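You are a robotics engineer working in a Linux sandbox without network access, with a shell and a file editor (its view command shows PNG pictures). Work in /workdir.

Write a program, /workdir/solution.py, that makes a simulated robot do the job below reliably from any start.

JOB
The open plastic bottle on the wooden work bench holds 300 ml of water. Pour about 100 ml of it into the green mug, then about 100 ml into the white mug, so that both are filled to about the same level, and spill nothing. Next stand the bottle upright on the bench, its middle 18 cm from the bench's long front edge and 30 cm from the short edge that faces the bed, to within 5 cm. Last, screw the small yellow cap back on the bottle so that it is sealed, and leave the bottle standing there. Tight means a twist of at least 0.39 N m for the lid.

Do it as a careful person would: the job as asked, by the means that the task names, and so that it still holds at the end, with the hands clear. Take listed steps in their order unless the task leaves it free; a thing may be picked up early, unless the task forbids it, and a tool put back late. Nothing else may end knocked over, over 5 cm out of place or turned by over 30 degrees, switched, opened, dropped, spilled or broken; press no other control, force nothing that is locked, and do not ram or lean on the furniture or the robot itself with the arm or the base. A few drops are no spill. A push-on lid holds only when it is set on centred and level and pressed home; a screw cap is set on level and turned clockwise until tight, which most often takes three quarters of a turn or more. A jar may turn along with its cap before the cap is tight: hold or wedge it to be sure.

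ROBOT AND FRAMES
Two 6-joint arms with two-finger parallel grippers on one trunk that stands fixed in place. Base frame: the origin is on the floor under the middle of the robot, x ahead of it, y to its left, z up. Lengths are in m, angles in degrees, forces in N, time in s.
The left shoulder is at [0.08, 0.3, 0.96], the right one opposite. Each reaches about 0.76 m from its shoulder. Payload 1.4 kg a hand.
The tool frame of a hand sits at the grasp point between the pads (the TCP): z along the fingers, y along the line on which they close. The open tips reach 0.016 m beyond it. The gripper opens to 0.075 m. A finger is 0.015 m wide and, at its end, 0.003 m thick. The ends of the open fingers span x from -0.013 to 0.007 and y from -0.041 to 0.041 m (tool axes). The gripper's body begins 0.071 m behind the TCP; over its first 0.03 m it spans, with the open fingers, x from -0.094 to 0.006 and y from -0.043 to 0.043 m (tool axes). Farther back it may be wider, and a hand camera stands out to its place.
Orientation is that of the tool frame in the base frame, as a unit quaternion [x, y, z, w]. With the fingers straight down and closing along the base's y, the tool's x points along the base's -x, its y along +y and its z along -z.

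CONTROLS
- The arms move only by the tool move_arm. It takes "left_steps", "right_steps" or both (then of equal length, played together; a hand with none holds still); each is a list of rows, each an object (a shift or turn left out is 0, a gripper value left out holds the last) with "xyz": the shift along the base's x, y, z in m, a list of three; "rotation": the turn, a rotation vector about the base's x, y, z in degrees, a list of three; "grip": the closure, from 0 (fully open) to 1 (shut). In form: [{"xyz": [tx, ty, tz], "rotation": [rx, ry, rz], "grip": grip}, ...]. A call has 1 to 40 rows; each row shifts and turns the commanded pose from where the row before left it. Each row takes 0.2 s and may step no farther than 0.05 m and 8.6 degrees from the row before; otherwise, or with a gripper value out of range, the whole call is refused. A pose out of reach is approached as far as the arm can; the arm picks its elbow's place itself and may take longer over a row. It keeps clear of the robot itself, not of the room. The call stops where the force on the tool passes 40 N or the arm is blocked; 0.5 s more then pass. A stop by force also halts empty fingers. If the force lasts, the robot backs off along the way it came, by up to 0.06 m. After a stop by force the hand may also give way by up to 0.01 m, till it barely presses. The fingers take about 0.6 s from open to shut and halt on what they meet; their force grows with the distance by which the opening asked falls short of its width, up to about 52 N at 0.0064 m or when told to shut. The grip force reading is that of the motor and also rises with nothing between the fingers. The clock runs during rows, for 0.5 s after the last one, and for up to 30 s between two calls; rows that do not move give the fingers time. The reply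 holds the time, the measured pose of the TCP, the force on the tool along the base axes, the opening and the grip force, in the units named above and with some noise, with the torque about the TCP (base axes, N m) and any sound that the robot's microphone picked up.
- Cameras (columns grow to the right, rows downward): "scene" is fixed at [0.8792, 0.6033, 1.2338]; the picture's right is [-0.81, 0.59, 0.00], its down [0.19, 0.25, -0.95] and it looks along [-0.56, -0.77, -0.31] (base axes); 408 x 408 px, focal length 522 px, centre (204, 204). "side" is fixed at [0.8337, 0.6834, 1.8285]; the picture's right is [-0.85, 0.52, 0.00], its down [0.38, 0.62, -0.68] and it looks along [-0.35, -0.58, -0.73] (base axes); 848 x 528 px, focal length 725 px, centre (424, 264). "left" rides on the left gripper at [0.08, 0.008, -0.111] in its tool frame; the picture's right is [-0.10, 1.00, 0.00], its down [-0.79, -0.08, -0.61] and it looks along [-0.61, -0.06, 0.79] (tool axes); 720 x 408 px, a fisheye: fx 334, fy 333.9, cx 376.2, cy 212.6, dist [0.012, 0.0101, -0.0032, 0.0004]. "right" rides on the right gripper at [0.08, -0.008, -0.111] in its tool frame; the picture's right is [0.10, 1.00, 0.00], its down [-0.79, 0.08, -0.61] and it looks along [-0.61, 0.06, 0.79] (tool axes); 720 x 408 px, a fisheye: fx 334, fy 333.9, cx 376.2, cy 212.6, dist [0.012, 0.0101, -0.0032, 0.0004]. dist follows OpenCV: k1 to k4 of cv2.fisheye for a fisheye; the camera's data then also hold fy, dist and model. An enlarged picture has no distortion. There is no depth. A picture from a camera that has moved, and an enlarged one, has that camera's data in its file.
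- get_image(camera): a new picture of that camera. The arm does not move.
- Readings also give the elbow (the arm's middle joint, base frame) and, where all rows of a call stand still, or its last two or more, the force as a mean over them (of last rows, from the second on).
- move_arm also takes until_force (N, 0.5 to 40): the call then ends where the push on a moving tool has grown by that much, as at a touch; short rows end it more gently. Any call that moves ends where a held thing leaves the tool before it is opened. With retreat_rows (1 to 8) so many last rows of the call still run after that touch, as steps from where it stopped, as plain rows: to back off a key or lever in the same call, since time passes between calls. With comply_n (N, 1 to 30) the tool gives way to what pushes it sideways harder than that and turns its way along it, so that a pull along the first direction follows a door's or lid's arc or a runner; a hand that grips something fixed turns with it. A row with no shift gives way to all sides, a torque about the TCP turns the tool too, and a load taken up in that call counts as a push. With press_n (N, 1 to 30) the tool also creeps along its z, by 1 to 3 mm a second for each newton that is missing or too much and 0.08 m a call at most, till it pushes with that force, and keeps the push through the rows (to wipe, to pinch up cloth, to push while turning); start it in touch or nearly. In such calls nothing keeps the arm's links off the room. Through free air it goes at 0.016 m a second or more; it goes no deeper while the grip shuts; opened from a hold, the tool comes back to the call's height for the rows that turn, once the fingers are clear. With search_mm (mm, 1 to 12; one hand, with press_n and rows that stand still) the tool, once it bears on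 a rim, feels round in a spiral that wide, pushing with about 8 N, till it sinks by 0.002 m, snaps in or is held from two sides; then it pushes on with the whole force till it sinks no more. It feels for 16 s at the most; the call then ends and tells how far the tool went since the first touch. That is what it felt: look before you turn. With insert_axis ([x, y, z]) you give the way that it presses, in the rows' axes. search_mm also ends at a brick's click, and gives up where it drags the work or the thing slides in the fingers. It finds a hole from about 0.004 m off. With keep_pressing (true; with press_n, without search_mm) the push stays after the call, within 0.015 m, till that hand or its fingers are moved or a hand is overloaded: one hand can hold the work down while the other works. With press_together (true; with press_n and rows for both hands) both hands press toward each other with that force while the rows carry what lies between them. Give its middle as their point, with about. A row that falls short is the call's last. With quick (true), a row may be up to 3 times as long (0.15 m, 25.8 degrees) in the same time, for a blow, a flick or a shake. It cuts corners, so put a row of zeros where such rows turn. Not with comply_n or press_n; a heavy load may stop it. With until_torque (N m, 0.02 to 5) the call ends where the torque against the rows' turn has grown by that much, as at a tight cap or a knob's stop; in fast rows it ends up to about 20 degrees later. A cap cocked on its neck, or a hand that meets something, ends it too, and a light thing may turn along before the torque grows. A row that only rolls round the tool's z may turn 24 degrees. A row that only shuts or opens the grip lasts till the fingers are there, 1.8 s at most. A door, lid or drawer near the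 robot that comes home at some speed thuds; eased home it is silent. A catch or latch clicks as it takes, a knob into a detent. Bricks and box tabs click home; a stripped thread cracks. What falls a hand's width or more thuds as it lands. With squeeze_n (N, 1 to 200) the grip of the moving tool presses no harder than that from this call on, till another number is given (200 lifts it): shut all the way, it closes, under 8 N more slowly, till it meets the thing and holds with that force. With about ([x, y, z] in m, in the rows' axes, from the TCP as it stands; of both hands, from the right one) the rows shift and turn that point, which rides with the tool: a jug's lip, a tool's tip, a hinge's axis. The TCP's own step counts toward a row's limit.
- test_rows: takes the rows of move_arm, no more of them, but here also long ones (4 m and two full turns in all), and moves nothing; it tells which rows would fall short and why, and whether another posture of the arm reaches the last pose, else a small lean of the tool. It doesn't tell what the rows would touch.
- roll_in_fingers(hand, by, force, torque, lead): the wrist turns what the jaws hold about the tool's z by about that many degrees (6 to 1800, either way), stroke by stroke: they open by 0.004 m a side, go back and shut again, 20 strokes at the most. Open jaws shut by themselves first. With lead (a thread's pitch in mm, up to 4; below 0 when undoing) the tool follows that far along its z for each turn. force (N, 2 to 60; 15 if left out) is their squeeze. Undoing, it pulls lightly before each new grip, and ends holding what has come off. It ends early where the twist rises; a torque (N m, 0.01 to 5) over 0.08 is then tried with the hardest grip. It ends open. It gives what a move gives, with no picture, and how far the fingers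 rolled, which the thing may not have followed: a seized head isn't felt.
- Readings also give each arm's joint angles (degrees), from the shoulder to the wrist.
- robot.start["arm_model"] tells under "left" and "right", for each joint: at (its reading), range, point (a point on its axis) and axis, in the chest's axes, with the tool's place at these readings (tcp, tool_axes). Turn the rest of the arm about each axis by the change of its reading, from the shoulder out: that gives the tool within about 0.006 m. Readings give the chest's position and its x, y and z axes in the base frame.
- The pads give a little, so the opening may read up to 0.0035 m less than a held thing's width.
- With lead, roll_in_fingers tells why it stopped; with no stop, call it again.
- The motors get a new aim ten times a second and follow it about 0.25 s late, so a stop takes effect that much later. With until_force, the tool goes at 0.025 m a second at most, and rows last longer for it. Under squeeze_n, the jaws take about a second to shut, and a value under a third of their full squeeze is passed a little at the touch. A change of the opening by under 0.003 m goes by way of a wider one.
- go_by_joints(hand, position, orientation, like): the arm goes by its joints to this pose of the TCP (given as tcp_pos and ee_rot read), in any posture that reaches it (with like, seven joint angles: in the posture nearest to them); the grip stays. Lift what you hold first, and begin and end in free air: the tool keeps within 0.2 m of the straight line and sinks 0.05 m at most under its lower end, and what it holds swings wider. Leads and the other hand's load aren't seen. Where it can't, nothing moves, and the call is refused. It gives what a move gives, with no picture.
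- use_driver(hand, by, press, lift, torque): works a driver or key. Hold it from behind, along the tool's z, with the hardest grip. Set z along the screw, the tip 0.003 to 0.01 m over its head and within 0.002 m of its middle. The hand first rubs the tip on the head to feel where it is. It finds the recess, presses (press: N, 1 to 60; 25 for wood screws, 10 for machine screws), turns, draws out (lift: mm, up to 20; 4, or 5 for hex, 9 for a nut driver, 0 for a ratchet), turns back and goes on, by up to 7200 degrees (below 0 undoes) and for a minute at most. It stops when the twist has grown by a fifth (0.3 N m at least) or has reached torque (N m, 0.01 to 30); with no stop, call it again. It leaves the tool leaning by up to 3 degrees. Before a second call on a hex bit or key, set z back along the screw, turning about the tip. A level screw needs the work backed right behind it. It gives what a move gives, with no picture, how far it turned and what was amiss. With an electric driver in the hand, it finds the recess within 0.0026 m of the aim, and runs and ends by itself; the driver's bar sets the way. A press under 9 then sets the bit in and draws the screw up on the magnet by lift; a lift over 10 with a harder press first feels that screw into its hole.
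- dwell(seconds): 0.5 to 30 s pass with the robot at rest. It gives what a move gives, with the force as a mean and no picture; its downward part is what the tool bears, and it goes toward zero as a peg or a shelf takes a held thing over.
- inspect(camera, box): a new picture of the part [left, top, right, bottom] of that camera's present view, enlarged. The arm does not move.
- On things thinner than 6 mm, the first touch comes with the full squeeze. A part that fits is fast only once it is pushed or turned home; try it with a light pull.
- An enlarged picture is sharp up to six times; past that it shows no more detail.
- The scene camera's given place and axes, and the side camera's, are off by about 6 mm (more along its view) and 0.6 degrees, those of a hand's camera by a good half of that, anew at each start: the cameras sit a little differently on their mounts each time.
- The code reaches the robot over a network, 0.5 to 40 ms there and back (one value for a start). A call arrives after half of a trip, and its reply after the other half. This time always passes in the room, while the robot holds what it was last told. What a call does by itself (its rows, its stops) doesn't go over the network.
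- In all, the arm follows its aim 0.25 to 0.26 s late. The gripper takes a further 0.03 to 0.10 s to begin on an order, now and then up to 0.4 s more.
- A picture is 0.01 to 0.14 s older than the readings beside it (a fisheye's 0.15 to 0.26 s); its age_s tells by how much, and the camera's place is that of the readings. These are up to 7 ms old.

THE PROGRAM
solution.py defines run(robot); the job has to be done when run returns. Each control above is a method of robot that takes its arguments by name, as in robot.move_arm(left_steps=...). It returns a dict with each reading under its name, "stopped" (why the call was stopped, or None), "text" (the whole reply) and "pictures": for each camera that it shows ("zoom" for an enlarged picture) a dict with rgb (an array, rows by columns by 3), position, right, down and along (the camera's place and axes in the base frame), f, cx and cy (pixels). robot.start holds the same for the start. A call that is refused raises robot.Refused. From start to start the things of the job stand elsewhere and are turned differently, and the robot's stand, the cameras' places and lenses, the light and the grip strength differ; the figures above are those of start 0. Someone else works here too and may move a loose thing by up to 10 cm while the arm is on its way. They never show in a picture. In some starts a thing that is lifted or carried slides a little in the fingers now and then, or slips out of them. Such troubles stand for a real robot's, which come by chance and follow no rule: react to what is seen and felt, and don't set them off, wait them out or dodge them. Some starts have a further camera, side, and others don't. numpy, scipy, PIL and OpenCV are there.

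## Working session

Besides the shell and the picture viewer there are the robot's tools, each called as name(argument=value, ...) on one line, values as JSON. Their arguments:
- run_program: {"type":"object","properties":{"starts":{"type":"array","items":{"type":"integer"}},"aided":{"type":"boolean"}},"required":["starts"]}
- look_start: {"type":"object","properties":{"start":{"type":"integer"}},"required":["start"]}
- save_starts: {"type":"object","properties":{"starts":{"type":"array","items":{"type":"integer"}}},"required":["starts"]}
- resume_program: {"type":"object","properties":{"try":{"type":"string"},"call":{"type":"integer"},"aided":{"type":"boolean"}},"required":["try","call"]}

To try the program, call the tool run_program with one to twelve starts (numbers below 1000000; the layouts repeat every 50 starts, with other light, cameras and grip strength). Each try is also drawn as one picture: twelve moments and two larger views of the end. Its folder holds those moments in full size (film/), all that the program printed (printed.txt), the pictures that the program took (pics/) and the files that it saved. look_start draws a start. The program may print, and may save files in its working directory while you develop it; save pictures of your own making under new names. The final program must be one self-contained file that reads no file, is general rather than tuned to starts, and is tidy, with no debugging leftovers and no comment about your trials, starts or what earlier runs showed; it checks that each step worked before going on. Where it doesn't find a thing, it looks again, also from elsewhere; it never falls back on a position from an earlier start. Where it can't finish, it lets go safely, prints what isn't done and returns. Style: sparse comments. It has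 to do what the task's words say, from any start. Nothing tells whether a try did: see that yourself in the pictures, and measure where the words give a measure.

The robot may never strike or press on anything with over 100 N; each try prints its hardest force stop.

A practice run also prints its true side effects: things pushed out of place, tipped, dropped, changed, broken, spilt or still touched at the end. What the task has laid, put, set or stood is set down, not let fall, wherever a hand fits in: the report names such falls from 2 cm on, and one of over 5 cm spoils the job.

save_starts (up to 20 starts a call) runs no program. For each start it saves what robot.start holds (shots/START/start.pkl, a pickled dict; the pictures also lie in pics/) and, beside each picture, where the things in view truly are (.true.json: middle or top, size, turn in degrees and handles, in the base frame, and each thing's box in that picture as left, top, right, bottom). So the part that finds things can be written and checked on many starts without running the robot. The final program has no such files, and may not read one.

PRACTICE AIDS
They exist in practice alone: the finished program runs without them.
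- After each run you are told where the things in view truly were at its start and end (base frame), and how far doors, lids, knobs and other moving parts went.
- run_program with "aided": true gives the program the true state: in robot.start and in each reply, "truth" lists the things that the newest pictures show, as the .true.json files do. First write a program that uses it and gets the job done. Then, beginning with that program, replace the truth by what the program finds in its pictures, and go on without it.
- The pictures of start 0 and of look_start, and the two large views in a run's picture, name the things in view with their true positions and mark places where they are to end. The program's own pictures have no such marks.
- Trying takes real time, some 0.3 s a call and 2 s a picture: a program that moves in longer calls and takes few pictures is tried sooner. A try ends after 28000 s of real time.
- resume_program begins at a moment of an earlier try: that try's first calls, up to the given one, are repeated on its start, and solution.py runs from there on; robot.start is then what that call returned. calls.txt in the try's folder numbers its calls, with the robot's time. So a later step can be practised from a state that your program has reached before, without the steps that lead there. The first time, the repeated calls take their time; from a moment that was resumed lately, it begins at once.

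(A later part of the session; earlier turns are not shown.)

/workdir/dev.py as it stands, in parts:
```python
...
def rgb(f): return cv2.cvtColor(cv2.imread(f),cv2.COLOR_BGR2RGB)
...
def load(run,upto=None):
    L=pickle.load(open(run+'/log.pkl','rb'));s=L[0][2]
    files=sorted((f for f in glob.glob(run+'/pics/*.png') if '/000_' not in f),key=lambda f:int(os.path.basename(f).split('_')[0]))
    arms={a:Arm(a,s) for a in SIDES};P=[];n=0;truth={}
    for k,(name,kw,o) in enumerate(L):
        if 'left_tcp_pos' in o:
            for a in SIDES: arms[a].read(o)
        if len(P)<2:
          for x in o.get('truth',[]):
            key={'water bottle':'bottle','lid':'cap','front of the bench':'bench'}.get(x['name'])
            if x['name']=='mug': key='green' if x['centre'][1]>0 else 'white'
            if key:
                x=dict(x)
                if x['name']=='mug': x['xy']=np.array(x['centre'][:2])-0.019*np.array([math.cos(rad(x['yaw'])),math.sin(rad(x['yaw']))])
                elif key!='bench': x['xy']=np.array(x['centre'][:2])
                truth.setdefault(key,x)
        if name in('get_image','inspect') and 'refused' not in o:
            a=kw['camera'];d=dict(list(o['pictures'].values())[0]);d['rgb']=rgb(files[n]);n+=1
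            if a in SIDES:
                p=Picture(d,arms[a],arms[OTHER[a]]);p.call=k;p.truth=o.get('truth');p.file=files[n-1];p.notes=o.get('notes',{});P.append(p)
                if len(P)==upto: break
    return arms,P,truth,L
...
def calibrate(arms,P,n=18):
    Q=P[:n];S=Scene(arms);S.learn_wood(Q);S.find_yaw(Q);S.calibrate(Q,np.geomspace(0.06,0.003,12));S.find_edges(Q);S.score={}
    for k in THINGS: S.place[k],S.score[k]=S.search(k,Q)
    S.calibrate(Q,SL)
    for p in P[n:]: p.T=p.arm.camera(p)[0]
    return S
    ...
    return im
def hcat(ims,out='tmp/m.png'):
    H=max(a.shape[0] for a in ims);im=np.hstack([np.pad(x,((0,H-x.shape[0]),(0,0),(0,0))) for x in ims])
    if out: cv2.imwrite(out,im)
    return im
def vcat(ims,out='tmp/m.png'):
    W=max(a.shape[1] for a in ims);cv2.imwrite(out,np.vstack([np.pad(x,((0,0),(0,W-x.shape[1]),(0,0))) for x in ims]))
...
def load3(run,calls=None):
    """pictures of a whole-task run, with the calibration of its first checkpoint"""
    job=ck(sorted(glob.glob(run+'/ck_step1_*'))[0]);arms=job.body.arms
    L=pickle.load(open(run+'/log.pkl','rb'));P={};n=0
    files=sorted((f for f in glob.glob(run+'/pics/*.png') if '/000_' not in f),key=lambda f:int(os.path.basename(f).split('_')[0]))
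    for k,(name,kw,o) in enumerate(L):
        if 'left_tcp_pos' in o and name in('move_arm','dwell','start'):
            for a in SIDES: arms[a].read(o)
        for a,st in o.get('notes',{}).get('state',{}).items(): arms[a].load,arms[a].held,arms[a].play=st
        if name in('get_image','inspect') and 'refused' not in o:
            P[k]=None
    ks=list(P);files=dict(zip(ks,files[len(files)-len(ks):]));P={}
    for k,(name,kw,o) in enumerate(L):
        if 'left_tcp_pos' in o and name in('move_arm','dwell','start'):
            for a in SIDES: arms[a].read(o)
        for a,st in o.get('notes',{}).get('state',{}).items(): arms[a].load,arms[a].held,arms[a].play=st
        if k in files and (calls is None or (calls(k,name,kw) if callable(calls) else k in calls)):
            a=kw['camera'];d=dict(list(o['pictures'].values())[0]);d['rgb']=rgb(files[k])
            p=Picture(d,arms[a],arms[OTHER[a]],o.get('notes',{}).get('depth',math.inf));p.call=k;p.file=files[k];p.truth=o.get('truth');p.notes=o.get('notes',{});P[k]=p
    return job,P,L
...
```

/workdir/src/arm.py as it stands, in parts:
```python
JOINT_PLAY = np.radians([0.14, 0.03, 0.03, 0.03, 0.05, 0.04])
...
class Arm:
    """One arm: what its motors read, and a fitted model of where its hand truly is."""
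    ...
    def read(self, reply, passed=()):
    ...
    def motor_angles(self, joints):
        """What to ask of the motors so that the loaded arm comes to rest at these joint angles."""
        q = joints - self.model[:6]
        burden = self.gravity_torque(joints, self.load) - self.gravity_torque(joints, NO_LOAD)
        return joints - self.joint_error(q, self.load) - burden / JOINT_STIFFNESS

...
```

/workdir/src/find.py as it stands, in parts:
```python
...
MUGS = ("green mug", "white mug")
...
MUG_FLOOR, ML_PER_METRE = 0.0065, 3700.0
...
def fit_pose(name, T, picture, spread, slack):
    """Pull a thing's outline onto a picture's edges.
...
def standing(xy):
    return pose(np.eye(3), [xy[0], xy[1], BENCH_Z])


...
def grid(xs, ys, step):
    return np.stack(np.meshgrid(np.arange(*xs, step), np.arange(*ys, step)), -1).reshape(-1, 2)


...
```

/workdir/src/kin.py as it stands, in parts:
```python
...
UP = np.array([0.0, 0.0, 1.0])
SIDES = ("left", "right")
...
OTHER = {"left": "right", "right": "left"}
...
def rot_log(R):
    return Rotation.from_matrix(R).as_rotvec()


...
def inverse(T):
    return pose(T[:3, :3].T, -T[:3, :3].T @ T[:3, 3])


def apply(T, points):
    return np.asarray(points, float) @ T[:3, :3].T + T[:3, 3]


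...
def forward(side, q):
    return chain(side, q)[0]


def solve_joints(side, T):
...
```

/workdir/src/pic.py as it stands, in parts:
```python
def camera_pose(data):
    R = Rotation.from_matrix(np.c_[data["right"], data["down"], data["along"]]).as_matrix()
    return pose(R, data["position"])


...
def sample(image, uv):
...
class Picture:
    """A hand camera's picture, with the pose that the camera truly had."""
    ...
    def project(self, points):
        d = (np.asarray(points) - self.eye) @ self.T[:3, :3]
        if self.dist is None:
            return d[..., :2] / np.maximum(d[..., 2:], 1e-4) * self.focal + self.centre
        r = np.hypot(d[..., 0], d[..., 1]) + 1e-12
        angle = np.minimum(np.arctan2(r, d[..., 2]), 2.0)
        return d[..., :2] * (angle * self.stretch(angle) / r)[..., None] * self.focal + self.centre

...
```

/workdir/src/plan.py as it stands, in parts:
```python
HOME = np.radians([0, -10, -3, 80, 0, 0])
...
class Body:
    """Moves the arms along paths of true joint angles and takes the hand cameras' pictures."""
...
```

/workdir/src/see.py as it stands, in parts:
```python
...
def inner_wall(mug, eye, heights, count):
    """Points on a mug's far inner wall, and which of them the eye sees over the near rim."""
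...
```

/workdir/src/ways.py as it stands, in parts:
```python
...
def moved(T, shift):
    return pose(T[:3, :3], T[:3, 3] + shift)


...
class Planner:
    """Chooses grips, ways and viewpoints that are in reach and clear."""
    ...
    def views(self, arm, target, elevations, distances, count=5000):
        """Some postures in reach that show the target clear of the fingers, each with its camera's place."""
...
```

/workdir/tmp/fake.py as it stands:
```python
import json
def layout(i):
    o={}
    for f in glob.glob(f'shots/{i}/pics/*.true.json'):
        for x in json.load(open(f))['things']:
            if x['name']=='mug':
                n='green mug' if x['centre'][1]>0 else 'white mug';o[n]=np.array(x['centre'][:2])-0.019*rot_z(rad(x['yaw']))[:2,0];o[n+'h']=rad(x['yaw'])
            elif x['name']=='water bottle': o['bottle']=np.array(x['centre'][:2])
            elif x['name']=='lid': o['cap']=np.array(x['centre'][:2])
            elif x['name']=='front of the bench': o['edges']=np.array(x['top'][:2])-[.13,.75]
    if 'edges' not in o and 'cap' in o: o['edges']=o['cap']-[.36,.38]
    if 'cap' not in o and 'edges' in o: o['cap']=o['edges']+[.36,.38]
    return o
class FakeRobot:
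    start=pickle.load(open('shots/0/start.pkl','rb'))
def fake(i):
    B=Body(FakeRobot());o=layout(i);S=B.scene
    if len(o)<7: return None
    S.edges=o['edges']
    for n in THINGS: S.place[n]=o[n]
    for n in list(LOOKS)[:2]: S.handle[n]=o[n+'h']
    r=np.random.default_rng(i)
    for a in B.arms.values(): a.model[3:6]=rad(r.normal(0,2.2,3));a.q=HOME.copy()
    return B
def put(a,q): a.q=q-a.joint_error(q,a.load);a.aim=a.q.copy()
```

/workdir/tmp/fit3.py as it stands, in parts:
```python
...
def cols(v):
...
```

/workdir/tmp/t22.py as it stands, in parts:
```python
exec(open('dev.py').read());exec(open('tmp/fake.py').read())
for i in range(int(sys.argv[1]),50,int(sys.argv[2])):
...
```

```bash
cd /workdir && cat > tmp/f1.py <<'EOF'
# unaided runs: unwrap the mugs' walls after pouring (needs save_starts of the start) -> tmp/m.png, tracks -> tmp/m2.png
import json
exec(open('dev.py').read());exec(open('tmp/fake.py').read())
say=lambda *a:0
MOVED={}
if os.path.exists('tmp/moved.txt'): MOVED=eval(open('tmp/moved.txt').read())
tiles=[];tracks=[]
for run in sys.argv[1:]:
    n=int(run.split('start')[1]);s=pickle.load(open(f'shots/{n}/start.pkl','rb'));arms={a:Arm(a,s) for a in SIDES}
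    names=[l.split()[3] for l in open(run+'/calls.txt') if l[0].isdigit()]
    files=sorted((f for f in glob.glob(run+'/pics/*.png') if '/000_' not in f),key=lambda f:int(os.path.basename(f).split('_')[0]))
    ks=[k for k,x in enumerate(names) if x in('inspect','get_image')];assert len(ks)==len(files);F=dict(zip(ks,files))
    def data(f):
        d=json.load(open(f[:-4]+'.json'));d['rgb']=rgb(f);return d
    P=[]
    for i in range(0,18,2):
        D=[data(f) for f in files[i:i+2]]
        for a,d in zip(SIDES,D):
            q=solve_joints(a,camera_pose(d)@inverse(arms[a].given_mount));A=arms[a];A.play=np.clip(A.play-(q-A.q),-JOINT_PLAY,JOINT_PLAY);A.q=q
        P+=[Picture(d,arms[a],arms[OTHER[a]]) for a,d in zip(SIDES,D)]
    S=calibrate(arms,P)
    ends=[k+2 for k in range(len(names)-3) if names[k:k+4]==['dwell','inspect','inspect','move_arm']]
    for k in ends:
        d=data(F[k]);best=(-1,)
        for a in SIDES:
          A=arms[a];G=camera_pose(d)
          # the zoom's axes are turned from the lens's: find a posture with this eye whose lens is a pure swing away
          from scipy.optimize import least_squares
          for name in MUGS:
            xy=np.array(MOVED.get((n,name),layout(n).get(name,S.place[name])))
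            B=Body.__new__(Body);B.arms=arms;B.scene=S;PL=Planner(B)
            V=PL.views(A,apply(standing(xy),0.08*UP),(44,75),(0.17,0.5))
            if not V: continue
            def cost(v):
                C=forward(a,A.motor_angles(v[0]))@A.given_mount;return np.linalg.norm(C[:3,3]-G[:3,3])+0.05*abs(rot_log(C[:3,:3].T@G[:3,:3])[2])
            v=min(V,key=cost)
            if cost(v)>0.035: continue
            A.q=A.motor_angles(v[0]);arms[OTHER[a]].q=HOME.copy();p=Picture(d,A,arms[OTHER[a]],0.0)
            for sh in grid((-.015,.016),(-.015,.016),.015):
                T,share,shown=fit_pose(name,standing(xy+sh),p,np.array([.003,.003,.001,.02,.02,.01]),0.01)
                if share>best[0]: best=(share,name,T,A,A.q.copy())
        if best[0]<0: print('lost',n,k);continue
        share,name,T,A,A.q=best
        H=np.arange(0.065,0.006,-0.0003);cols=[];first_r=None
        series=[j for j in ks if k-110<j<=k and 'zoom' in F[j] and np.linalg.norm(np.array(json.load(open(F[j][:-4]+'.json'))['position'])-d['position'])<0.004][3:]
        for j in series:
            p=Picture(data(F[j]),A,arms[OTHER[A.side]],0.0);wall,seen=inner_wall(T,p.eye,H[:,None],150)
            r=np.log(sample(p.smooth,p.project(wall))+4)@[1,0,-1]
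            if first_r is None: first_r=r
            st=np.ma.array(-ndimage.gaussian_filter(r-first_r,(3,4),order=(1,0)),mask=~ndimage.minimum_filter(seen,(9,5)));cols.append(np.ma.median(st,axis=1).filled(0))
        r=ndimage.gaussian_filter(r,(2,2));lo,hi=np.percentile(r[seen],[8,88]);C=np.array(cols).T
        for g,out in(((r-lo)/(hi-lo)*seen,tiles),(cv2.resize(C/np.percentile(C,98.5),(150,len(H)),interpolation=cv2.INTER_NEAREST),tracks)):
            g=cv2.cvtColor((255*g.clip(0,1)).astype(np.uint8),cv2.COLOR_GRAY2BGR)
            for v,col in((80,(0,160,255)),(100,(0,255,0)),(120,(0,160,255))):
                y=int(round((0.065-MUG_FLOOR-v/ML_PER_METRE)/0.0003));g[y,::6]=col;g[y,:12]=col;g[y,-12:]=col
            cv2.putText(g,f"{n} {name[0]} {share:.2f}",(2,12),0,0.42,(0,0,255));out.append(np.pad(g,((0,3),(0,3),(0,0)),constant_values=120))
for t,f in((tiles,'tmp/m.png'),(tracks,'tmp/m2.png')): vcat([hcat(t[i:i+8],None) for i in range(0,len(t),8)],f)
EOF
echo "{(11652,'white mug'):(0.498,-0.080)}" > tmp/moved.txt
```

```text
(no output)
```

```bash
cd /workdir && r=runs/028_start11652; for i in 1 5 20 60 100 120; do cat $r/pics/$(ls $r/pics | grep zoom.json | sed -n ${i}p); echo; done; time python3 tmp/f1.py runs/028*
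```

```text
{"position": [0.2898, 0.0208, 0.8274], "right": [-0.2104, 0.9735, -0.0892], "down": [-0.3778, 0.0032, 0.9259], "along": [0.9016, 0.2285, 0.3672], "f": 1044.4, "cx": 341.0, "cy": 759.1, "age_s": 0.22}
{"position": [0.4141, 0.0564, 0.8546], "right": [-0.4781, 0.8738, -0.0883], "down": [-0.3647, -0.1061, 0.925], "along": [0.7989, 0.4745, 0.3694], "f": 589.9, "cx": 339.0, "cy": 478.9, "age_s": 0.246}
{"position": [0.3472, 0.1671, 1.0022], "right": [-0.9209, 0.2802, 0.271], "down": [0.38, 0.7999, 0.4645], "along": [-0.0866, 0.5307, -0.8431], "f": 296.9, "cx": 636.7, "cy": 636.7, "age_s": 0.224}
{"position": [0.4184, -0.1222, 0.9915], "right": [0.4844, -0.1676, 0.8587], "down": [-0.1526, -0.9826, -0.1056], "along": [0.8614, -0.0799, -0.5015], "f": 304.0, "cx": 651.8, "cy": 651.8, "age_s": 0.25}
{"position": [0.2871, 0.1168, 0.9951], "right": [0.3713, 0.9266, 0.06], "down": [0.0851, -0.0983, 0.9915], "along": [0.9247, -0.3629, -0.1153], "f": 1450.6, "cx": 325.2, "cy": 501.5, "age_s": 0.226}
cat: runs/028_start11652/pics/: Is a directory

real	1m36.942s
user	1m36.137s
sys	0m1.105s
```

View /workdir/tmp/m2.png

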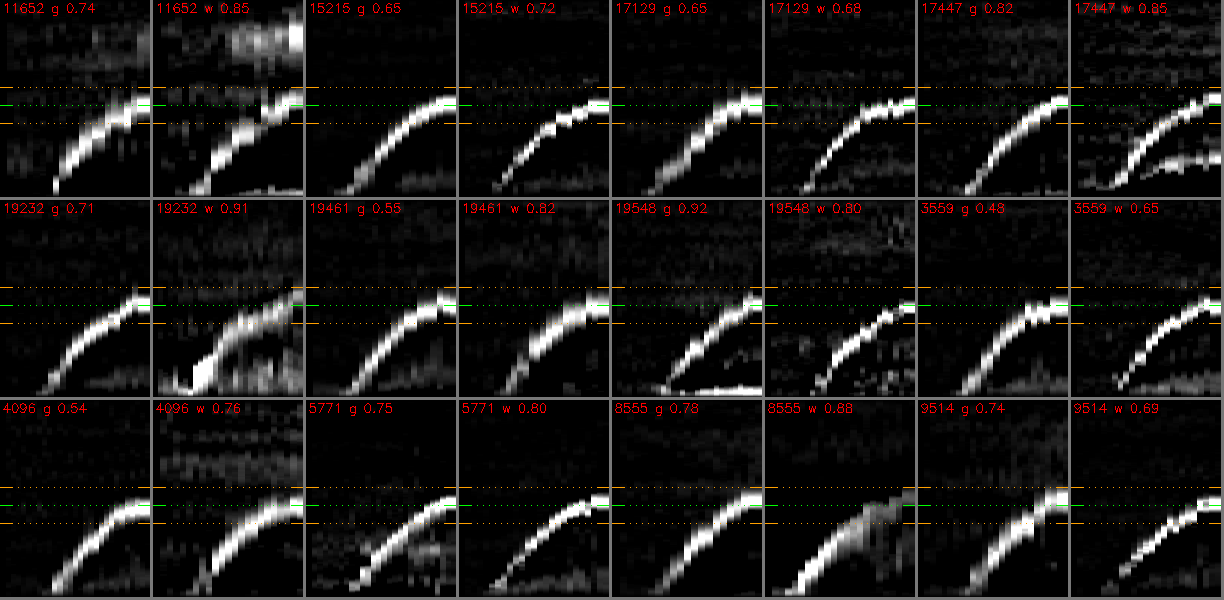

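View /workdir/tmp/m.png

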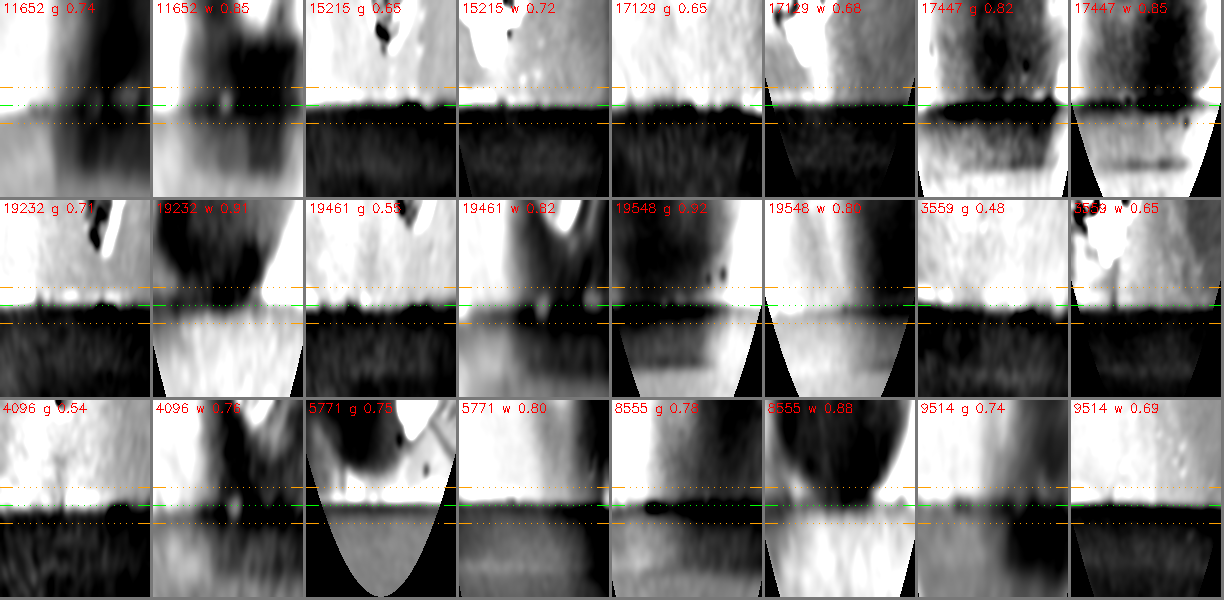

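```bash
cd /workdir; cmp solution.py runs/028_start11652/solution.py && echo same
```

```text
same
```

run_program(starts=[13834,11826,13999,18169,5889,8788,8262,16022,13787,13920,11092,16085])

```text
start 13834: the program ran to its end; ended at 118 s after 87 calls; force stops 0; side effects: none; picture: runs/030_start13834/film.png
truly, at the start (base frame, m): water bottle middle [0.497, -0.085, 0.866], turned -71.0 degrees; mug middle [0.349, 0.254, 0.807], turned 150.0 degrees; mug middle [0.376, -0.16, 0.807], turned 22.0 degrees; front of the bench top [0.41, 0.45, 0.76], turned -90.0 degrees; purple sleep mask middle [0.651, 0.28, 0.763], its own corners [[0.619, 0.355, 0.763], [0.591, 0.224, 0.763], [0.678, 0.208, 0.763], [0.705, 0.335, 0.763]], 91% lying open; lid middle [0.64, 0.08, 0.766], turned -90.0 degrees; purple sleep mask middle [0.646, 0.55, 0.763], its own corners [[0.59, 0.61, 0.763], [0.609, 0.478, 0.763], [0.696, 0.491, 0.763], [0.678, 0.62, 0.763]], 91% lying open; blue sleep mask middle [0.798, 0.217, 0.768], its own corners [[0.847, 0.219, 0.763], [0.847, 0.219, 0.768], [0.762, 0.24, 0.768], [0.762, 0.241, 0.763]], 46% lying open
truly, at the end (base frame, m): water bottle middle [0.497, -0.085, 0.866], turned -71.0 degrees; mug middle [0.349, 0.254, 0.807], turned 150.0 degrees; mug middle [0.4, -0.113, 0.807], turned 22.0 degrees; front of the bench top [0.41, 0.45, 0.76], turned -90.0 degrees
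truly, parts that move: upper mask drawer slides from 0 (shut) to 170 (open) mm: 0 at the start, 0 to 0 on the way, 0 at the end
Trouble: the white mug does not show where it was.
Trouble: the bottle is out of reach.
Trouble: the bottle is out of reach.
Trouble: the bottle is out of reach.
Trouble: the bottle is out of reach.
Trouble: the bottle is out of reach.
Trouble: the bottle is out of reach.
Trouble: the bottle is out of reach.
Trouble: the bottle is out of reach.
Trouble: the bottle is out of reach.
Trouble: the bottle is out of reach.
Trouble: the bottle is out of reach.
Giving up: the bottle is out of reach. Not done: pour into the green mug, pour into the white mug, stand the bottle at its place, screw the cap on.

start 11826: the program ran to its end; ended at 402 s after 356 calls; force stops 0; side effects: none; picture: runs/030_start11826/film.png
truly, at the start (base frame, m): water bottle middle [0.468, 0.083, 0.866], turned 75.0 degrees; mug middle [0.369, 0.174, 0.807], turned 87.0 degrees; mug middle [0.399, -0.161, 0.807], turned -112.0 degrees; front of the bench top [0.36, 0.45, 0.76], turned -90.0 degrees; purple sleep mask middle [0.601, 0.28, 0.763], its own corners [[0.569, 0.355, 0.763], [0.541, 0.224, 0.763], [0.628, 0.208, 0.763], [0.655, 0.335, 0.763]], 91% lying open; lid middle [0.59, 0.08, 0.766], turned -90.0 degrees; purple sleep mask middle [0.596, 0.55, 0.763], its own corners [[0.54, 0.61, 0.763], [0.559, 0.478, 0.763], [0.646, 0.491, 0.763], [0.628, 0.62, 0.763]], 91% lying open; blue sleep mask middle [0.748, 0.217, 0.768], its own corners [[0.797, 0.219, 0.763], [0.797, 0.219, 0.768], [0.712, 0.24, 0.768], [0.712, 0.241, 0.763]], 46% lying open
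truly, at the end (base frame, m): water bottle middle [0.412, -0.004, 0.866], turned 48.0 degrees; mug middle [0.369, 0.174, 0.807], turned 87.0 degrees; mug middle [0.399, -0.161, 0.807], turned -112.0 degrees; front of the bench top [0.36, 0.45, 0.76], turned -90.0 degrees; lid middle [0.412, -0.004, 0.97], turned -39.0 degrees; purple sleep mask middle [0.601, 0.28, 0.763], its own corners [[0.569, 0.355, 0.763], [0.541, 0.224, 0.763], [0.628, 0.208, 0.763], [0.655, 0.335, 0.763]], 91% lying open
truly, parts that move: upper mask drawer slides from 0 (shut) to 170 (open) mm: 0 at the start, 0 to 0 on the way, 0 at the end; lower mask drawer slides from 0 (shut) to 170 (open) mm: 0 at the start, 0 to 0 on the way, 0 at the end
The green mug holds about 99 ml, going by its waterline.
The white mug holds about 95 ml, going by its waterline.
The cap is tight, at a twist of about 0.76 N m.
The bottle stands 0.5 cm from its place.

start 13999: the program ran to its end; ended at 511 s after 466 calls; force stops 0; side effects: none; picture: runs/030_start13999/film.png
truly, at the start (base frame, m): water bottle middle [0.51, -0.112, 0.866], turned 51.0 degrees; mug middle [0.446, 0.232, 0.807], turned 178.0 degrees; mug middle [0.471, -0.274, 0.807], turned 13.0 degrees; front of the bench top [0.41, 0.4, 0.76], turned -90.0 degrees; purple sleep mask middle [0.651, 0.23, 0.763], its own corners [[0.619, 0.305, 0.763], [0.591, 0.174, 0.763], [0.678, 0.158, 0.763], [0.705, 0.285, 0.763]], 91% lying open; purple sleep mask middle [0.646, 0.5, 0.763], its own corners [[0.59, 0.56, 0.763], [0.609, 0.428, 0.763], [0.696, 0.441, 0.763], [0.678, 0.57, 0.763]], 91% lying open; lid middle [0.64, 0.03, 0.766], turned -90.0 degrees; blue sleep mask middle [0.798, 0.167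, 0.768], its own corners [[0.847, 0.169, 0.763], [0.847, 0.169, 0.768], [0.762, 0.19, 0.768], [0.762, 0.191, 0.763]], 46% lying open
truly, at the end (base frame, m): water bottle middle [0.462, -0.052, 0.866], turned 49.0 degrees; mug middle [0.446, 0.232, 0.807], turned 178.0 degrees; mug middle [0.471, -0.274, 0.807], turned 13.0 degrees; front of the bench top [0.41, 0.4, 0.76], turned -90.0 degrees; lid middle [0.462, -0.052, 0.97], turned -42.0 degrees
truly, parts that move: upper mask drawer slides from 0 (shut) to 170 (open) mm: 0 at the start, 0 to 0 on the way, 0 at the end; lower mask drawer slides from 0 (shut) to 170 (open) mm: 0 at the start, 0 to 0 on the way, 0 at the end
The green mug holds about 97 ml, going by its waterline.
Trouble: the bottle has slipped in the fingers.
Trouble: this grip gives no way to pour into the white mug.
The white mug holds about 96 ml, going by its waterline.
The cap is tight, at a twist of about 0.71 N m.
The bottle stands 0.2 cm from its place.

start 18169: the program ran to its end; ended at 479 s after 478 calls; force stops 0; side effects: none; picture: runs/030_start18169/film.png
truly, at the start (base frame, m): water bottle middle [0.515, 0.14, 0.866], turned -123.0 degrees; mug middle [0.494, 0.339, 0.807], turned -50.0 degrees; mug middle [0.486, -0.18, 0.807], turned 86.0 degrees; front of the bench top [0.46, 0.5, 0.76], turned -90.0 degrees; right bench drawer middle [0.578, 0.279, 0.646], slid to 0.0 (shut 0.0, open 0.39); purple sleep mask middle [0.701, 0.33, 0.763], its own corners [[0.669, 0.405, 0.763], [0.641, 0.274, 0.763], [0.728, 0.258, 0.763], [0.755, 0.385, 0.763]], 91% lying open; lid middle [0.69, 0.13, 0.766], turned -90.0 degrees; purple sleep mask middle [0.696, 0.6, 0.763], its own corners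 [[0.64, 0.66, 0.763], [0.659, 0.528, 0.763], [0.746, 0.541, 0.763], [0.728, 0.67, 0.763]], 91% lying open
truly, at the end (base frame, m): water bottle middle [0.514, 0.052, 0.866], turned -151.0 degrees; mug middle [0.494, 0.339, 0.807], turned -50.0 degrees; mug middle [0.486, -0.18, 0.807], turned 86.0 degrees; front of the bench top [0.46, 0.5, 0.76], turned -90.0 degrees; lid middle [0.514, 0.052, 0.97], turned -36.0 degrees
truly, parts that move: right bench drawer slides from 0 (shut) to 390 (open) mm: 0 at the start, 0 to 0 on the way, 0 at the end; left bench drawer slides from 0 (shut) to 390 (open) mm: 0 at the start, 0 to 0 on the way, 0 at the end; upper mask drawer slides from 0 (shut) to 170 (open) mm: 0 at the start, 0 to 0 on the way, 0 at the end; lower mask drawer slides from 0 (shut) to 170 (open) mm: 0 at the start, 0 to 0 on the way, 0 at the end
The green mug holds about 102 ml, going by its waterline.
The white mug holds about 103 ml, going by its waterline.
The cap is tight, at a twist of about 0.70 N m.
The bottle stands 0.4 cm from its place.

start 5889: the program ran to its end; ended at 403 s after 333 calls; force stops 0; side effects: none; picture: runs/030_start5889/film.png
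truly, at the start (base frame, m): water bottle middle [0.485, 0.096, 0.866], turned -9.0 degrees; mug middle [0.453, 0.264, 0.807], turned -41.0 degrees; mug middle [0.424, -0.055, 0.807], turned 14.0 degrees; front of the bench top [0.36, 0.5, 0.76], turned -90.0 degrees; purple sleep mask middle [0.601, 0.33, 0.763], its own corners [[0.569, 0.405, 0.763], [0.541, 0.274, 0.763], [0.628, 0.258, 0.763], [0.655, 0.385, 0.763]], 91% lying open; lid middle [0.59, 0.13, 0.766], turned -90.0 degrees; blue sleep mask middle [0.748, 0.267, 0.768], its own corners [[0.797, 0.269, 0.763], [0.797, 0.269, 0.768], [0.712, 0.29, 0.768], [0.712, 0.291, 0.763]], 46% lying open; purple sleep mask middle [0.596, 0.6, 0.763], its own corners [[0.54, 0.66, 0.763], [0.559, 0.528, 0.763], [0.646, 0.541, 0.763], [0.628, 0.67, 0.763]], 91% lying open
truly, at the end (base frame, m): water bottle middle [0.412, 0.04, 0.866], turned -41.0 degrees; mug middle [0.453, 0.264, 0.807], turned -40.0 degrees; mug middle [0.424, -0.055, 0.807], turned 14.0 degrees; front of the bench top [0.36, 0.5, 0.76], turned -90.0 degrees; lid middle [0.412, 0.04, 0.97], turned -1.0 degrees; purple sleep mask middle [0.601, 0.33, 0.763], its own corners [[0.569, 0.405, 0.763], [0.541, 0.274, 0.763], [0.628, 0.258, 0.763], [0.655, 0.385, 0.763]], 91% lying open
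truly, parts that move: upper mask drawer slides from 0 (shut) to 170 (open) mm: 0 at the start, 0 to 0 on the way, 0 at the end; lower mask drawer slides from 0 (shut) to 170 (open) mm: 0 at the start, 0 to 0 on the way, 0 at the end
The green mug holds about 99 ml, going by its waterline.
The white mug holds about 106 ml, going by its waterline.
The cap is tight, at a twist of about 0.68 N m.
The bottle stands 1.2 cm from its place.

start 8788: the program ran to its end; ended at 589 s after 524 calls; force stops 0; side effects: none; picture: runs/030_start8788/film.png
truly, at the start (base frame, m): water bottle middle [0.475, 0.105, 0.866], turned -60.0 degrees; mug middle [0.501, 0.242, 0.807], turned 25.0 degrees; mug middle [0.447, -0.128, 0.807], turned 113.0 degrees; front of the bench top [0.41, 0.45, 0.76], turned -90.0 degrees; purple sleep mask middle [0.651, 0.28, 0.763], its own corners [[0.619, 0.355, 0.763], [0.591, 0.224, 0.763], [0.678, 0.208, 0.763], [0.705, 0.335, 0.763]], 91% lying open; lid middle [0.64, 0.08, 0.766], turned -90.0 degrees; purple sleep mask middle [0.646, 0.55, 0.763], its own corners [[0.59, 0.61, 0.763], [0.609, 0.478, 0.763], [0.696, 0.491, 0.763], [0.678, 0.62, 0.763]], 91% lying open; blue sleep mask middle [0.798, 0.217, 0.768], its own corners [[0.847, 0.219, 0.763], [0.847, 0.219, 0.768], [0.762, 0.24, 0.768], [0.762, 0.241, 0.763]], 46% lying open
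truly, at the end (base frame, m): water bottle middle [0.468, 0.007, 0.866], turned -87.0 degrees; mug middle [0.501, 0.241, 0.807], turned 27.0 degrees; mug middle [0.447, -0.128, 0.807], turned 113.0 degrees; front of the bench top [0.41, 0.45, 0.76], turned -90.0 degrees; lid middle [0.468, 0.007, 0.97], turned 16.0 degrees
truly, parts that move: right bench drawer slides from 0 (shut) to 390 (open) mm: 0 at the start, 0 to 0 on the way, 0 at the end; upper mask drawer slides from 0 (shut) to 170 (open) mm: 0 at the start, 0 to 0 on the way, 0 at the end; lower mask drawer slides from 0 (shut) to 170 (open) mm: 0 at the start, 0 to 0 on the way, 0 at the end
Trouble: the bottle has slipped in the fingers.
Trouble: the bottle has slipped in the fingers.
The green mug holds about 98 ml, going by its waterline.
The white mug holds about 101 ml, going by its waterline.
The cap is tight, at a twist of about 0.68 N m.
The bottle stands 0.9 cm from its place.

start 8262: the program ran to its end; ended at 436 s after 448 calls; force stops 0; side effects: none; picture: runs/030_start8262/film.png
truly, at the start (base frame, m): water bottle middle [0.502, -0.132, 0.866], turned -31.0 degrees; mug middle [0.431, 0.291, 0.807], turned -179.0 degrees; mug middle [0.423, -0.26, 0.807], turned -136.0 degrees; front of the bench top [0.41, 0.4, 0.76], turned -90.0 degrees; purple sleep mask middle [0.651, 0.23, 0.763], its own corners [[0.619, 0.305, 0.763], [0.591, 0.174, 0.763], [0.678, 0.158, 0.763], [0.705, 0.285, 0.763]], 91% lying open; purple sleep mask middle [0.646, 0.5, 0.763], its own corners [[0.59, 0.56, 0.763], [0.609, 0.428, 0.763], [0.696, 0.441, 0.763], [0.678, 0.57, 0.763]], 91% lying open; lid middle [0.64, 0.03, 0.766], turned -90.0 degrees; blue sleep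 mask middle [0.798, 0.167, 0.768], its own corners [[0.847, 0.169, 0.763], [0.847, 0.169, 0.768], [0.762, 0.19, 0.768], [0.762, 0.191, 0.763]], 46% lying open
truly, at the end (base frame, m): water bottle middle [0.464, -0.047, 0.866], turned -31.0 degrees; mug middle [0.431, 0.291, 0.807], turned -179.0 degrees; mug middle [0.423, -0.26, 0.807], turned -136.0 degrees; front of the bench top [0.41, 0.4, 0.76], turned -90.0 degrees; lid middle [0.464, -0.047, 0.97], turned -33.0 degrees
truly, parts that move: upper mask drawer slides from 0 (shut) to 170 (open) mm: 0 at the start, 0 to 0 on the way, 0 at the end; lower mask drawer slides from 0 (shut) to 170 (open) mm: 0 at the start, 0 to 0 on the way, 0 at the end
The green mug holds about 100 ml, going by its waterline.
The white mug holds about 104 ml, going by its waterline.
The cap is tight, at a twist of about 0.69 N m.
The bottle stands 0.1 cm from its place.

start 16022: the program ran to its end; ended at 420 s after 382 calls; force stops 0; side effects: none; picture: runs/030_start16022/film.png
truly, at the start (base frame, m): water bottle middle [0.517, 0.036, 0.866], turned 179.0 degrees; mug middle [0.351, 0.222, 0.807], turned -120.0 degrees; mug middle [0.541, -0.163, 0.807], turned -44.0 degrees; front of the bench top [0.41, 0.4, 0.76], turned -90.0 degrees; purple sleep mask middle [0.651, 0.23, 0.763], its own corners [[0.619, 0.305, 0.763], [0.591, 0.174, 0.763], [0.678, 0.158, 0.763], [0.705, 0.285, 0.763]], 91% lying open; purple sleep mask middle [0.646, 0.5, 0.763], its own corners [[0.59, 0.56, 0.763], [0.609, 0.428, 0.763], [0.696, 0.441, 0.763], [0.678, 0.57, 0.763]], 91% lying open; lid middle [0.64, 0.03, 0.766], turned -90.0 degrees; blue sleep mask middle [0.798, 0.167, 0.768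], its own corners [[0.847, 0.169, 0.763], [0.847, 0.169, 0.768], [0.762, 0.19, 0.768], [0.762, 0.191, 0.763]], 46% lying open
truly, at the end (base frame, m): water bottle middle [0.46, -0.052, 0.866], turned 135.0 degrees; mug middle [0.351, 0.222, 0.807], turned -120.0 degrees; mug middle [0.541, -0.163, 0.807], turned -44.0 degrees; front of the bench top [0.41, 0.4, 0.76], turned -90.0 degrees; lid middle [0.46, -0.052, 0.97], turned -30.0 degrees
truly, parts that move: upper mask drawer slides from 0 (shut) to 170 (open) mm: 0 at the start, 0 to 0 on the way, 0 at the end; lower mask drawer slides from 0 (shut) to 170 (open) mm: 0 at the start, 0 to 0 on the way, 0 at the end
The green mug holds about 102 ml, going by its waterline.
The white mug holds about 99 ml, going by its waterline.
The cap is tight, at a twist of about 0.70 N m.
The bottle stands 0.5 cm from its place.

start 13787: the program ran to its end; ended at 417 s after 349 calls; force stops 0; side effects: none; picture: runs/030_start13787/film.png
truly, at the start (base frame, m): water bottle middle [0.476, 0.053, 0.866], turned 112.0 degrees; mug middle [0.28, 0.106, 0.807], turned -113.0 degrees; mug middle [0.369, -0.2, 0.807], turned 68.0 degrees; front of the bench top [0.36, 0.4, 0.76], turned -90.0 degrees; purple sleep mask middle [0.601, 0.23, 0.763], its own corners [[0.569, 0.305, 0.763], [0.541, 0.174, 0.763], [0.628, 0.158, 0.763], [0.655, 0.285, 0.763]], 91% lying open; purple sleep mask middle [0.596, 0.5, 0.763], its own corners [[0.54, 0.56, 0.763], [0.559, 0.428, 0.763], [0.646, 0.441, 0.763], [0.628, 0.57, 0.763]], 91% lying open; lid middle [0.59, 0.03, 0.766], turned -90.0 degrees; blue sleep mask middle [0.748, 0.167, 0.768], its own corners [[0.797, 0.169, 0.763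], [0.797, 0.169, 0.768], [0.712, 0.19, 0.768], [0.712, 0.191, 0.763]], 46% lying open; lint roller middle [0.75, 0.59, 0.786], turned -86.0 degrees
truly, at the end (base frame, m): water bottle middle [0.409, -0.055, 0.866], turned 56.0 degrees; mug middle [0.28, 0.106, 0.807], turned -113.0 degrees; mug middle [0.369, -0.2, 0.807], turned 68.0 degrees; front of the bench top [0.36, 0.4, 0.76], turned -90.0 degrees; lid middle [0.409, -0.055, 0.97], turned -35.0 degrees; purple sleep mask middle [0.601, 0.23, 0.763], its own corners [[0.569, 0.305, 0.763], [0.541, 0.174, 0.763], [0.628, 0.158, 0.763], [0.655, 0.285, 0.763]], 91% lying open
truly, parts that move: upper mask drawer slides from 0 (shut) to 170 (open) mm: 0 at the start, 0 to 0 on the way, 0 at the end; lower mask drawer slides from 0 (shut) to 170 (open) mm: 0 at the start, 0 to 0 on the way, 0 at the end
The green mug holds about 98 ml, going by its waterline.
The white mug holds about 95 ml, going by its waterline.
The cap is tight, at a twist of about 0.72 N m.
The bottle stands 0.6 cm from its place.

start 13920: the program ran to its end; ended at 462 s after 429 calls; force stops 0; side effects: none; picture: runs/030_start13920/film.png
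truly, at the start (base frame, m): water bottle middle [0.532, -0.074, 0.866], turned 149.0 degrees; mug middle [0.454, 0.083, 0.807], turned -114.0 degrees; mug middle [0.471, -0.221, 0.807], turned 138.0 degrees; front of the bench top [0.41, 0.4, 0.76], turned -90.0 degrees; purple sleep mask middle [0.651, 0.23, 0.763], its own corners [[0.619, 0.305, 0.763], [0.591, 0.174, 0.763], [0.678, 0.158, 0.763], [0.705, 0.285, 0.763]], 91% lying open; purple sleep mask middle [0.646, 0.5, 0.763], its own corners [[0.59, 0.56, 0.763], [0.609, 0.428, 0.763], [0.696, 0.441, 0.763], [0.678, 0.57, 0.763]], 91% lying open; lid middle [0.64, 0.03, 0.766], turned -90.0 degrees; blue sleep mask middle [0.798, 0.167, 0.768], its own corners [[0.847, 0.169, 0.763], [0.847, 0.169, 0.768], [0.762, 0.19, 0.768], [0.762, 0.191, 0.763]], 46% lying open
truly, at the end (base frame, m): water bottle middle [0.466, -0.05, 0.866], turned -152.0 degrees; mug middle [0.456, 0.082, 0.807], turned -112.0 degrees; mug middle [0.471, -0.221, 0.807], turned 138.0 degrees; front of the bench top [0.41, 0.4, 0.76], turned -90.0 degrees; lid middle [0.466, -0.05, 0.97], turned -11.0 degrees
truly, parts that move: upper mask drawer slides from 0 (shut) to 170 (open) mm: 0 at the start, 0 to 0 on the way, 0 at the end; lower mask drawer slides from 0 (shut) to 170 (open) mm: 0 at the start, 0 to 0 on the way, 0 at the end
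The green mug holds about 95 ml, going by its waterline.
The white mug holds about 98 ml, going by its waterline.
The cap is tight, at a twist of about 0.73 N m.
The bottle stands 0.6 cm from its place.

start 11092: the program ran to its end; ended at 438 s after 389 calls; force stops 0; side effects: none; picture: runs/030_start11092/film.png
truly, at the start (base frame, m): water bottle middle [0.587, -0.048, 0.866], turned 99.0 degrees; mug middle [0.486, 0.137, 0.807], turned 10.0 degrees; mug middle [0.572, -0.186, 0.807], turned -104.0 degrees; front of the bench top [0.46, 0.45, 0.76], turned -90.0 degrees; purple sleep mask middle [0.701, 0.28, 0.763], its own corners [[0.669, 0.355, 0.763], [0.641, 0.224, 0.763], [0.728, 0.208, 0.763], [0.755, 0.335, 0.763]], 91% lying open; lid middle [0.69, 0.08, 0.766], turned -90.0 degrees; purple sleep mask middle [0.696, 0.55, 0.763], its own corners [[0.64, 0.61, 0.763], [0.659, 0.478, 0.763], [0.746, 0.491, 0.763], [0.728, 0.62, 0.763]], 91% lying open
truly, at the end (base frame, m): water bottle middle [0.512, 0.0, 0.866], turned 145.0 degrees; mug middle [0.486, 0.137, 0.807], turned 10.0 degrees; mug middle [0.572, -0.186, 0.807], turned -104.0 degrees; front of the bench top [0.46, 0.45, 0.76], turned -90.0 degrees; lid middle [0.512, 0.0, 0.97], turned 1.0 degrees
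truly, parts that move: right bench drawer slides from 0 (shut) to 390 (open) mm: 0 at the start, 0 to 0 on the way, 0 at the end; upper mask drawer slides from 0 (shut) to 170 (open) mm: 0 at the start, 0 to 0 on the way, 0 at the end; lower mask drawer slides from 0 (shut) to 170 (open) mm: 0 at the start, 0 to 0 on the way, 0 at the end
Trouble: the white mug does not show where it was.
The green mug holds about 97 ml, going by its waterline.
The white mug holds about 93 ml, going by its waterline.
The cap is tight, at a twist of about 0.71 N m.
The bottle stands 0.4 cm from its place.

start 16085: the program ran to its end; ended at 415 s after 397 calls; force stops 0; side effects: none; picture: runs/030_start16085/film.png
truly, at the start (base frame, m): water bottle middle [0.577, 0.097, 0.866], turned -18.0 degrees; mug middle [0.55, 0.29, 0.807], turned -133.0 degrees; mug middle [0.589, -0.153, 0.807], turned -24.0 degrees; front of the bench top [0.46, 0.45, 0.76], turned -90.0 degrees; purple sleep mask middle [0.701, 0.28, 0.763], its own corners [[0.669, 0.355, 0.763], [0.641, 0.224, 0.763], [0.728, 0.208, 0.763], [0.755, 0.335, 0.763]], 91% lying open; lid middle [0.69, 0.08, 0.766], turned -90.0 degrees; purple sleep mask middle [0.696, 0.55, 0.763], its own corners [[0.64, 0.61, 0.763], [0.659, 0.478, 0.763], [0.746, 0.491, 0.763], [0.728, 0.62, 0.763]], 91% lying open
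truly, at the end (base frame, m): water bottle middle [0.511, 0.007, 0.866], turned -32.0 degrees; mug middle [0.55, 0.29, 0.807], turned -133.0 degrees; mug middle [0.589, -0.153, 0.807], turned -24.0 degrees; front of the bench top [0.46, 0.45, 0.76], turned -90.0 degrees; lid middle [0.511, 0.007, 0.97], turned -32.0 degrees
truly, parts that move: right bench drawer slides from 0 (shut) to 390 (open) mm: 0 at the start, 0 to 0 on the way, 0 at the end; upper mask drawer slides from 0 (shut) to 170 (open) mm: 0 at the start, 0 to 0 on the way, 0 at the end; lower mask drawer slides from 0 (shut) to 170 (open) mm: 0 at the start, 0 to 0 on the way, 0 at the end
The green mug holds about 101 ml, going by its waterline.
The white mug holds about 101 ml, going by its waterline.
The cap is tight, at a twist of about 0.70 N m.
The bottle stands 0.3 cm from its place.
```

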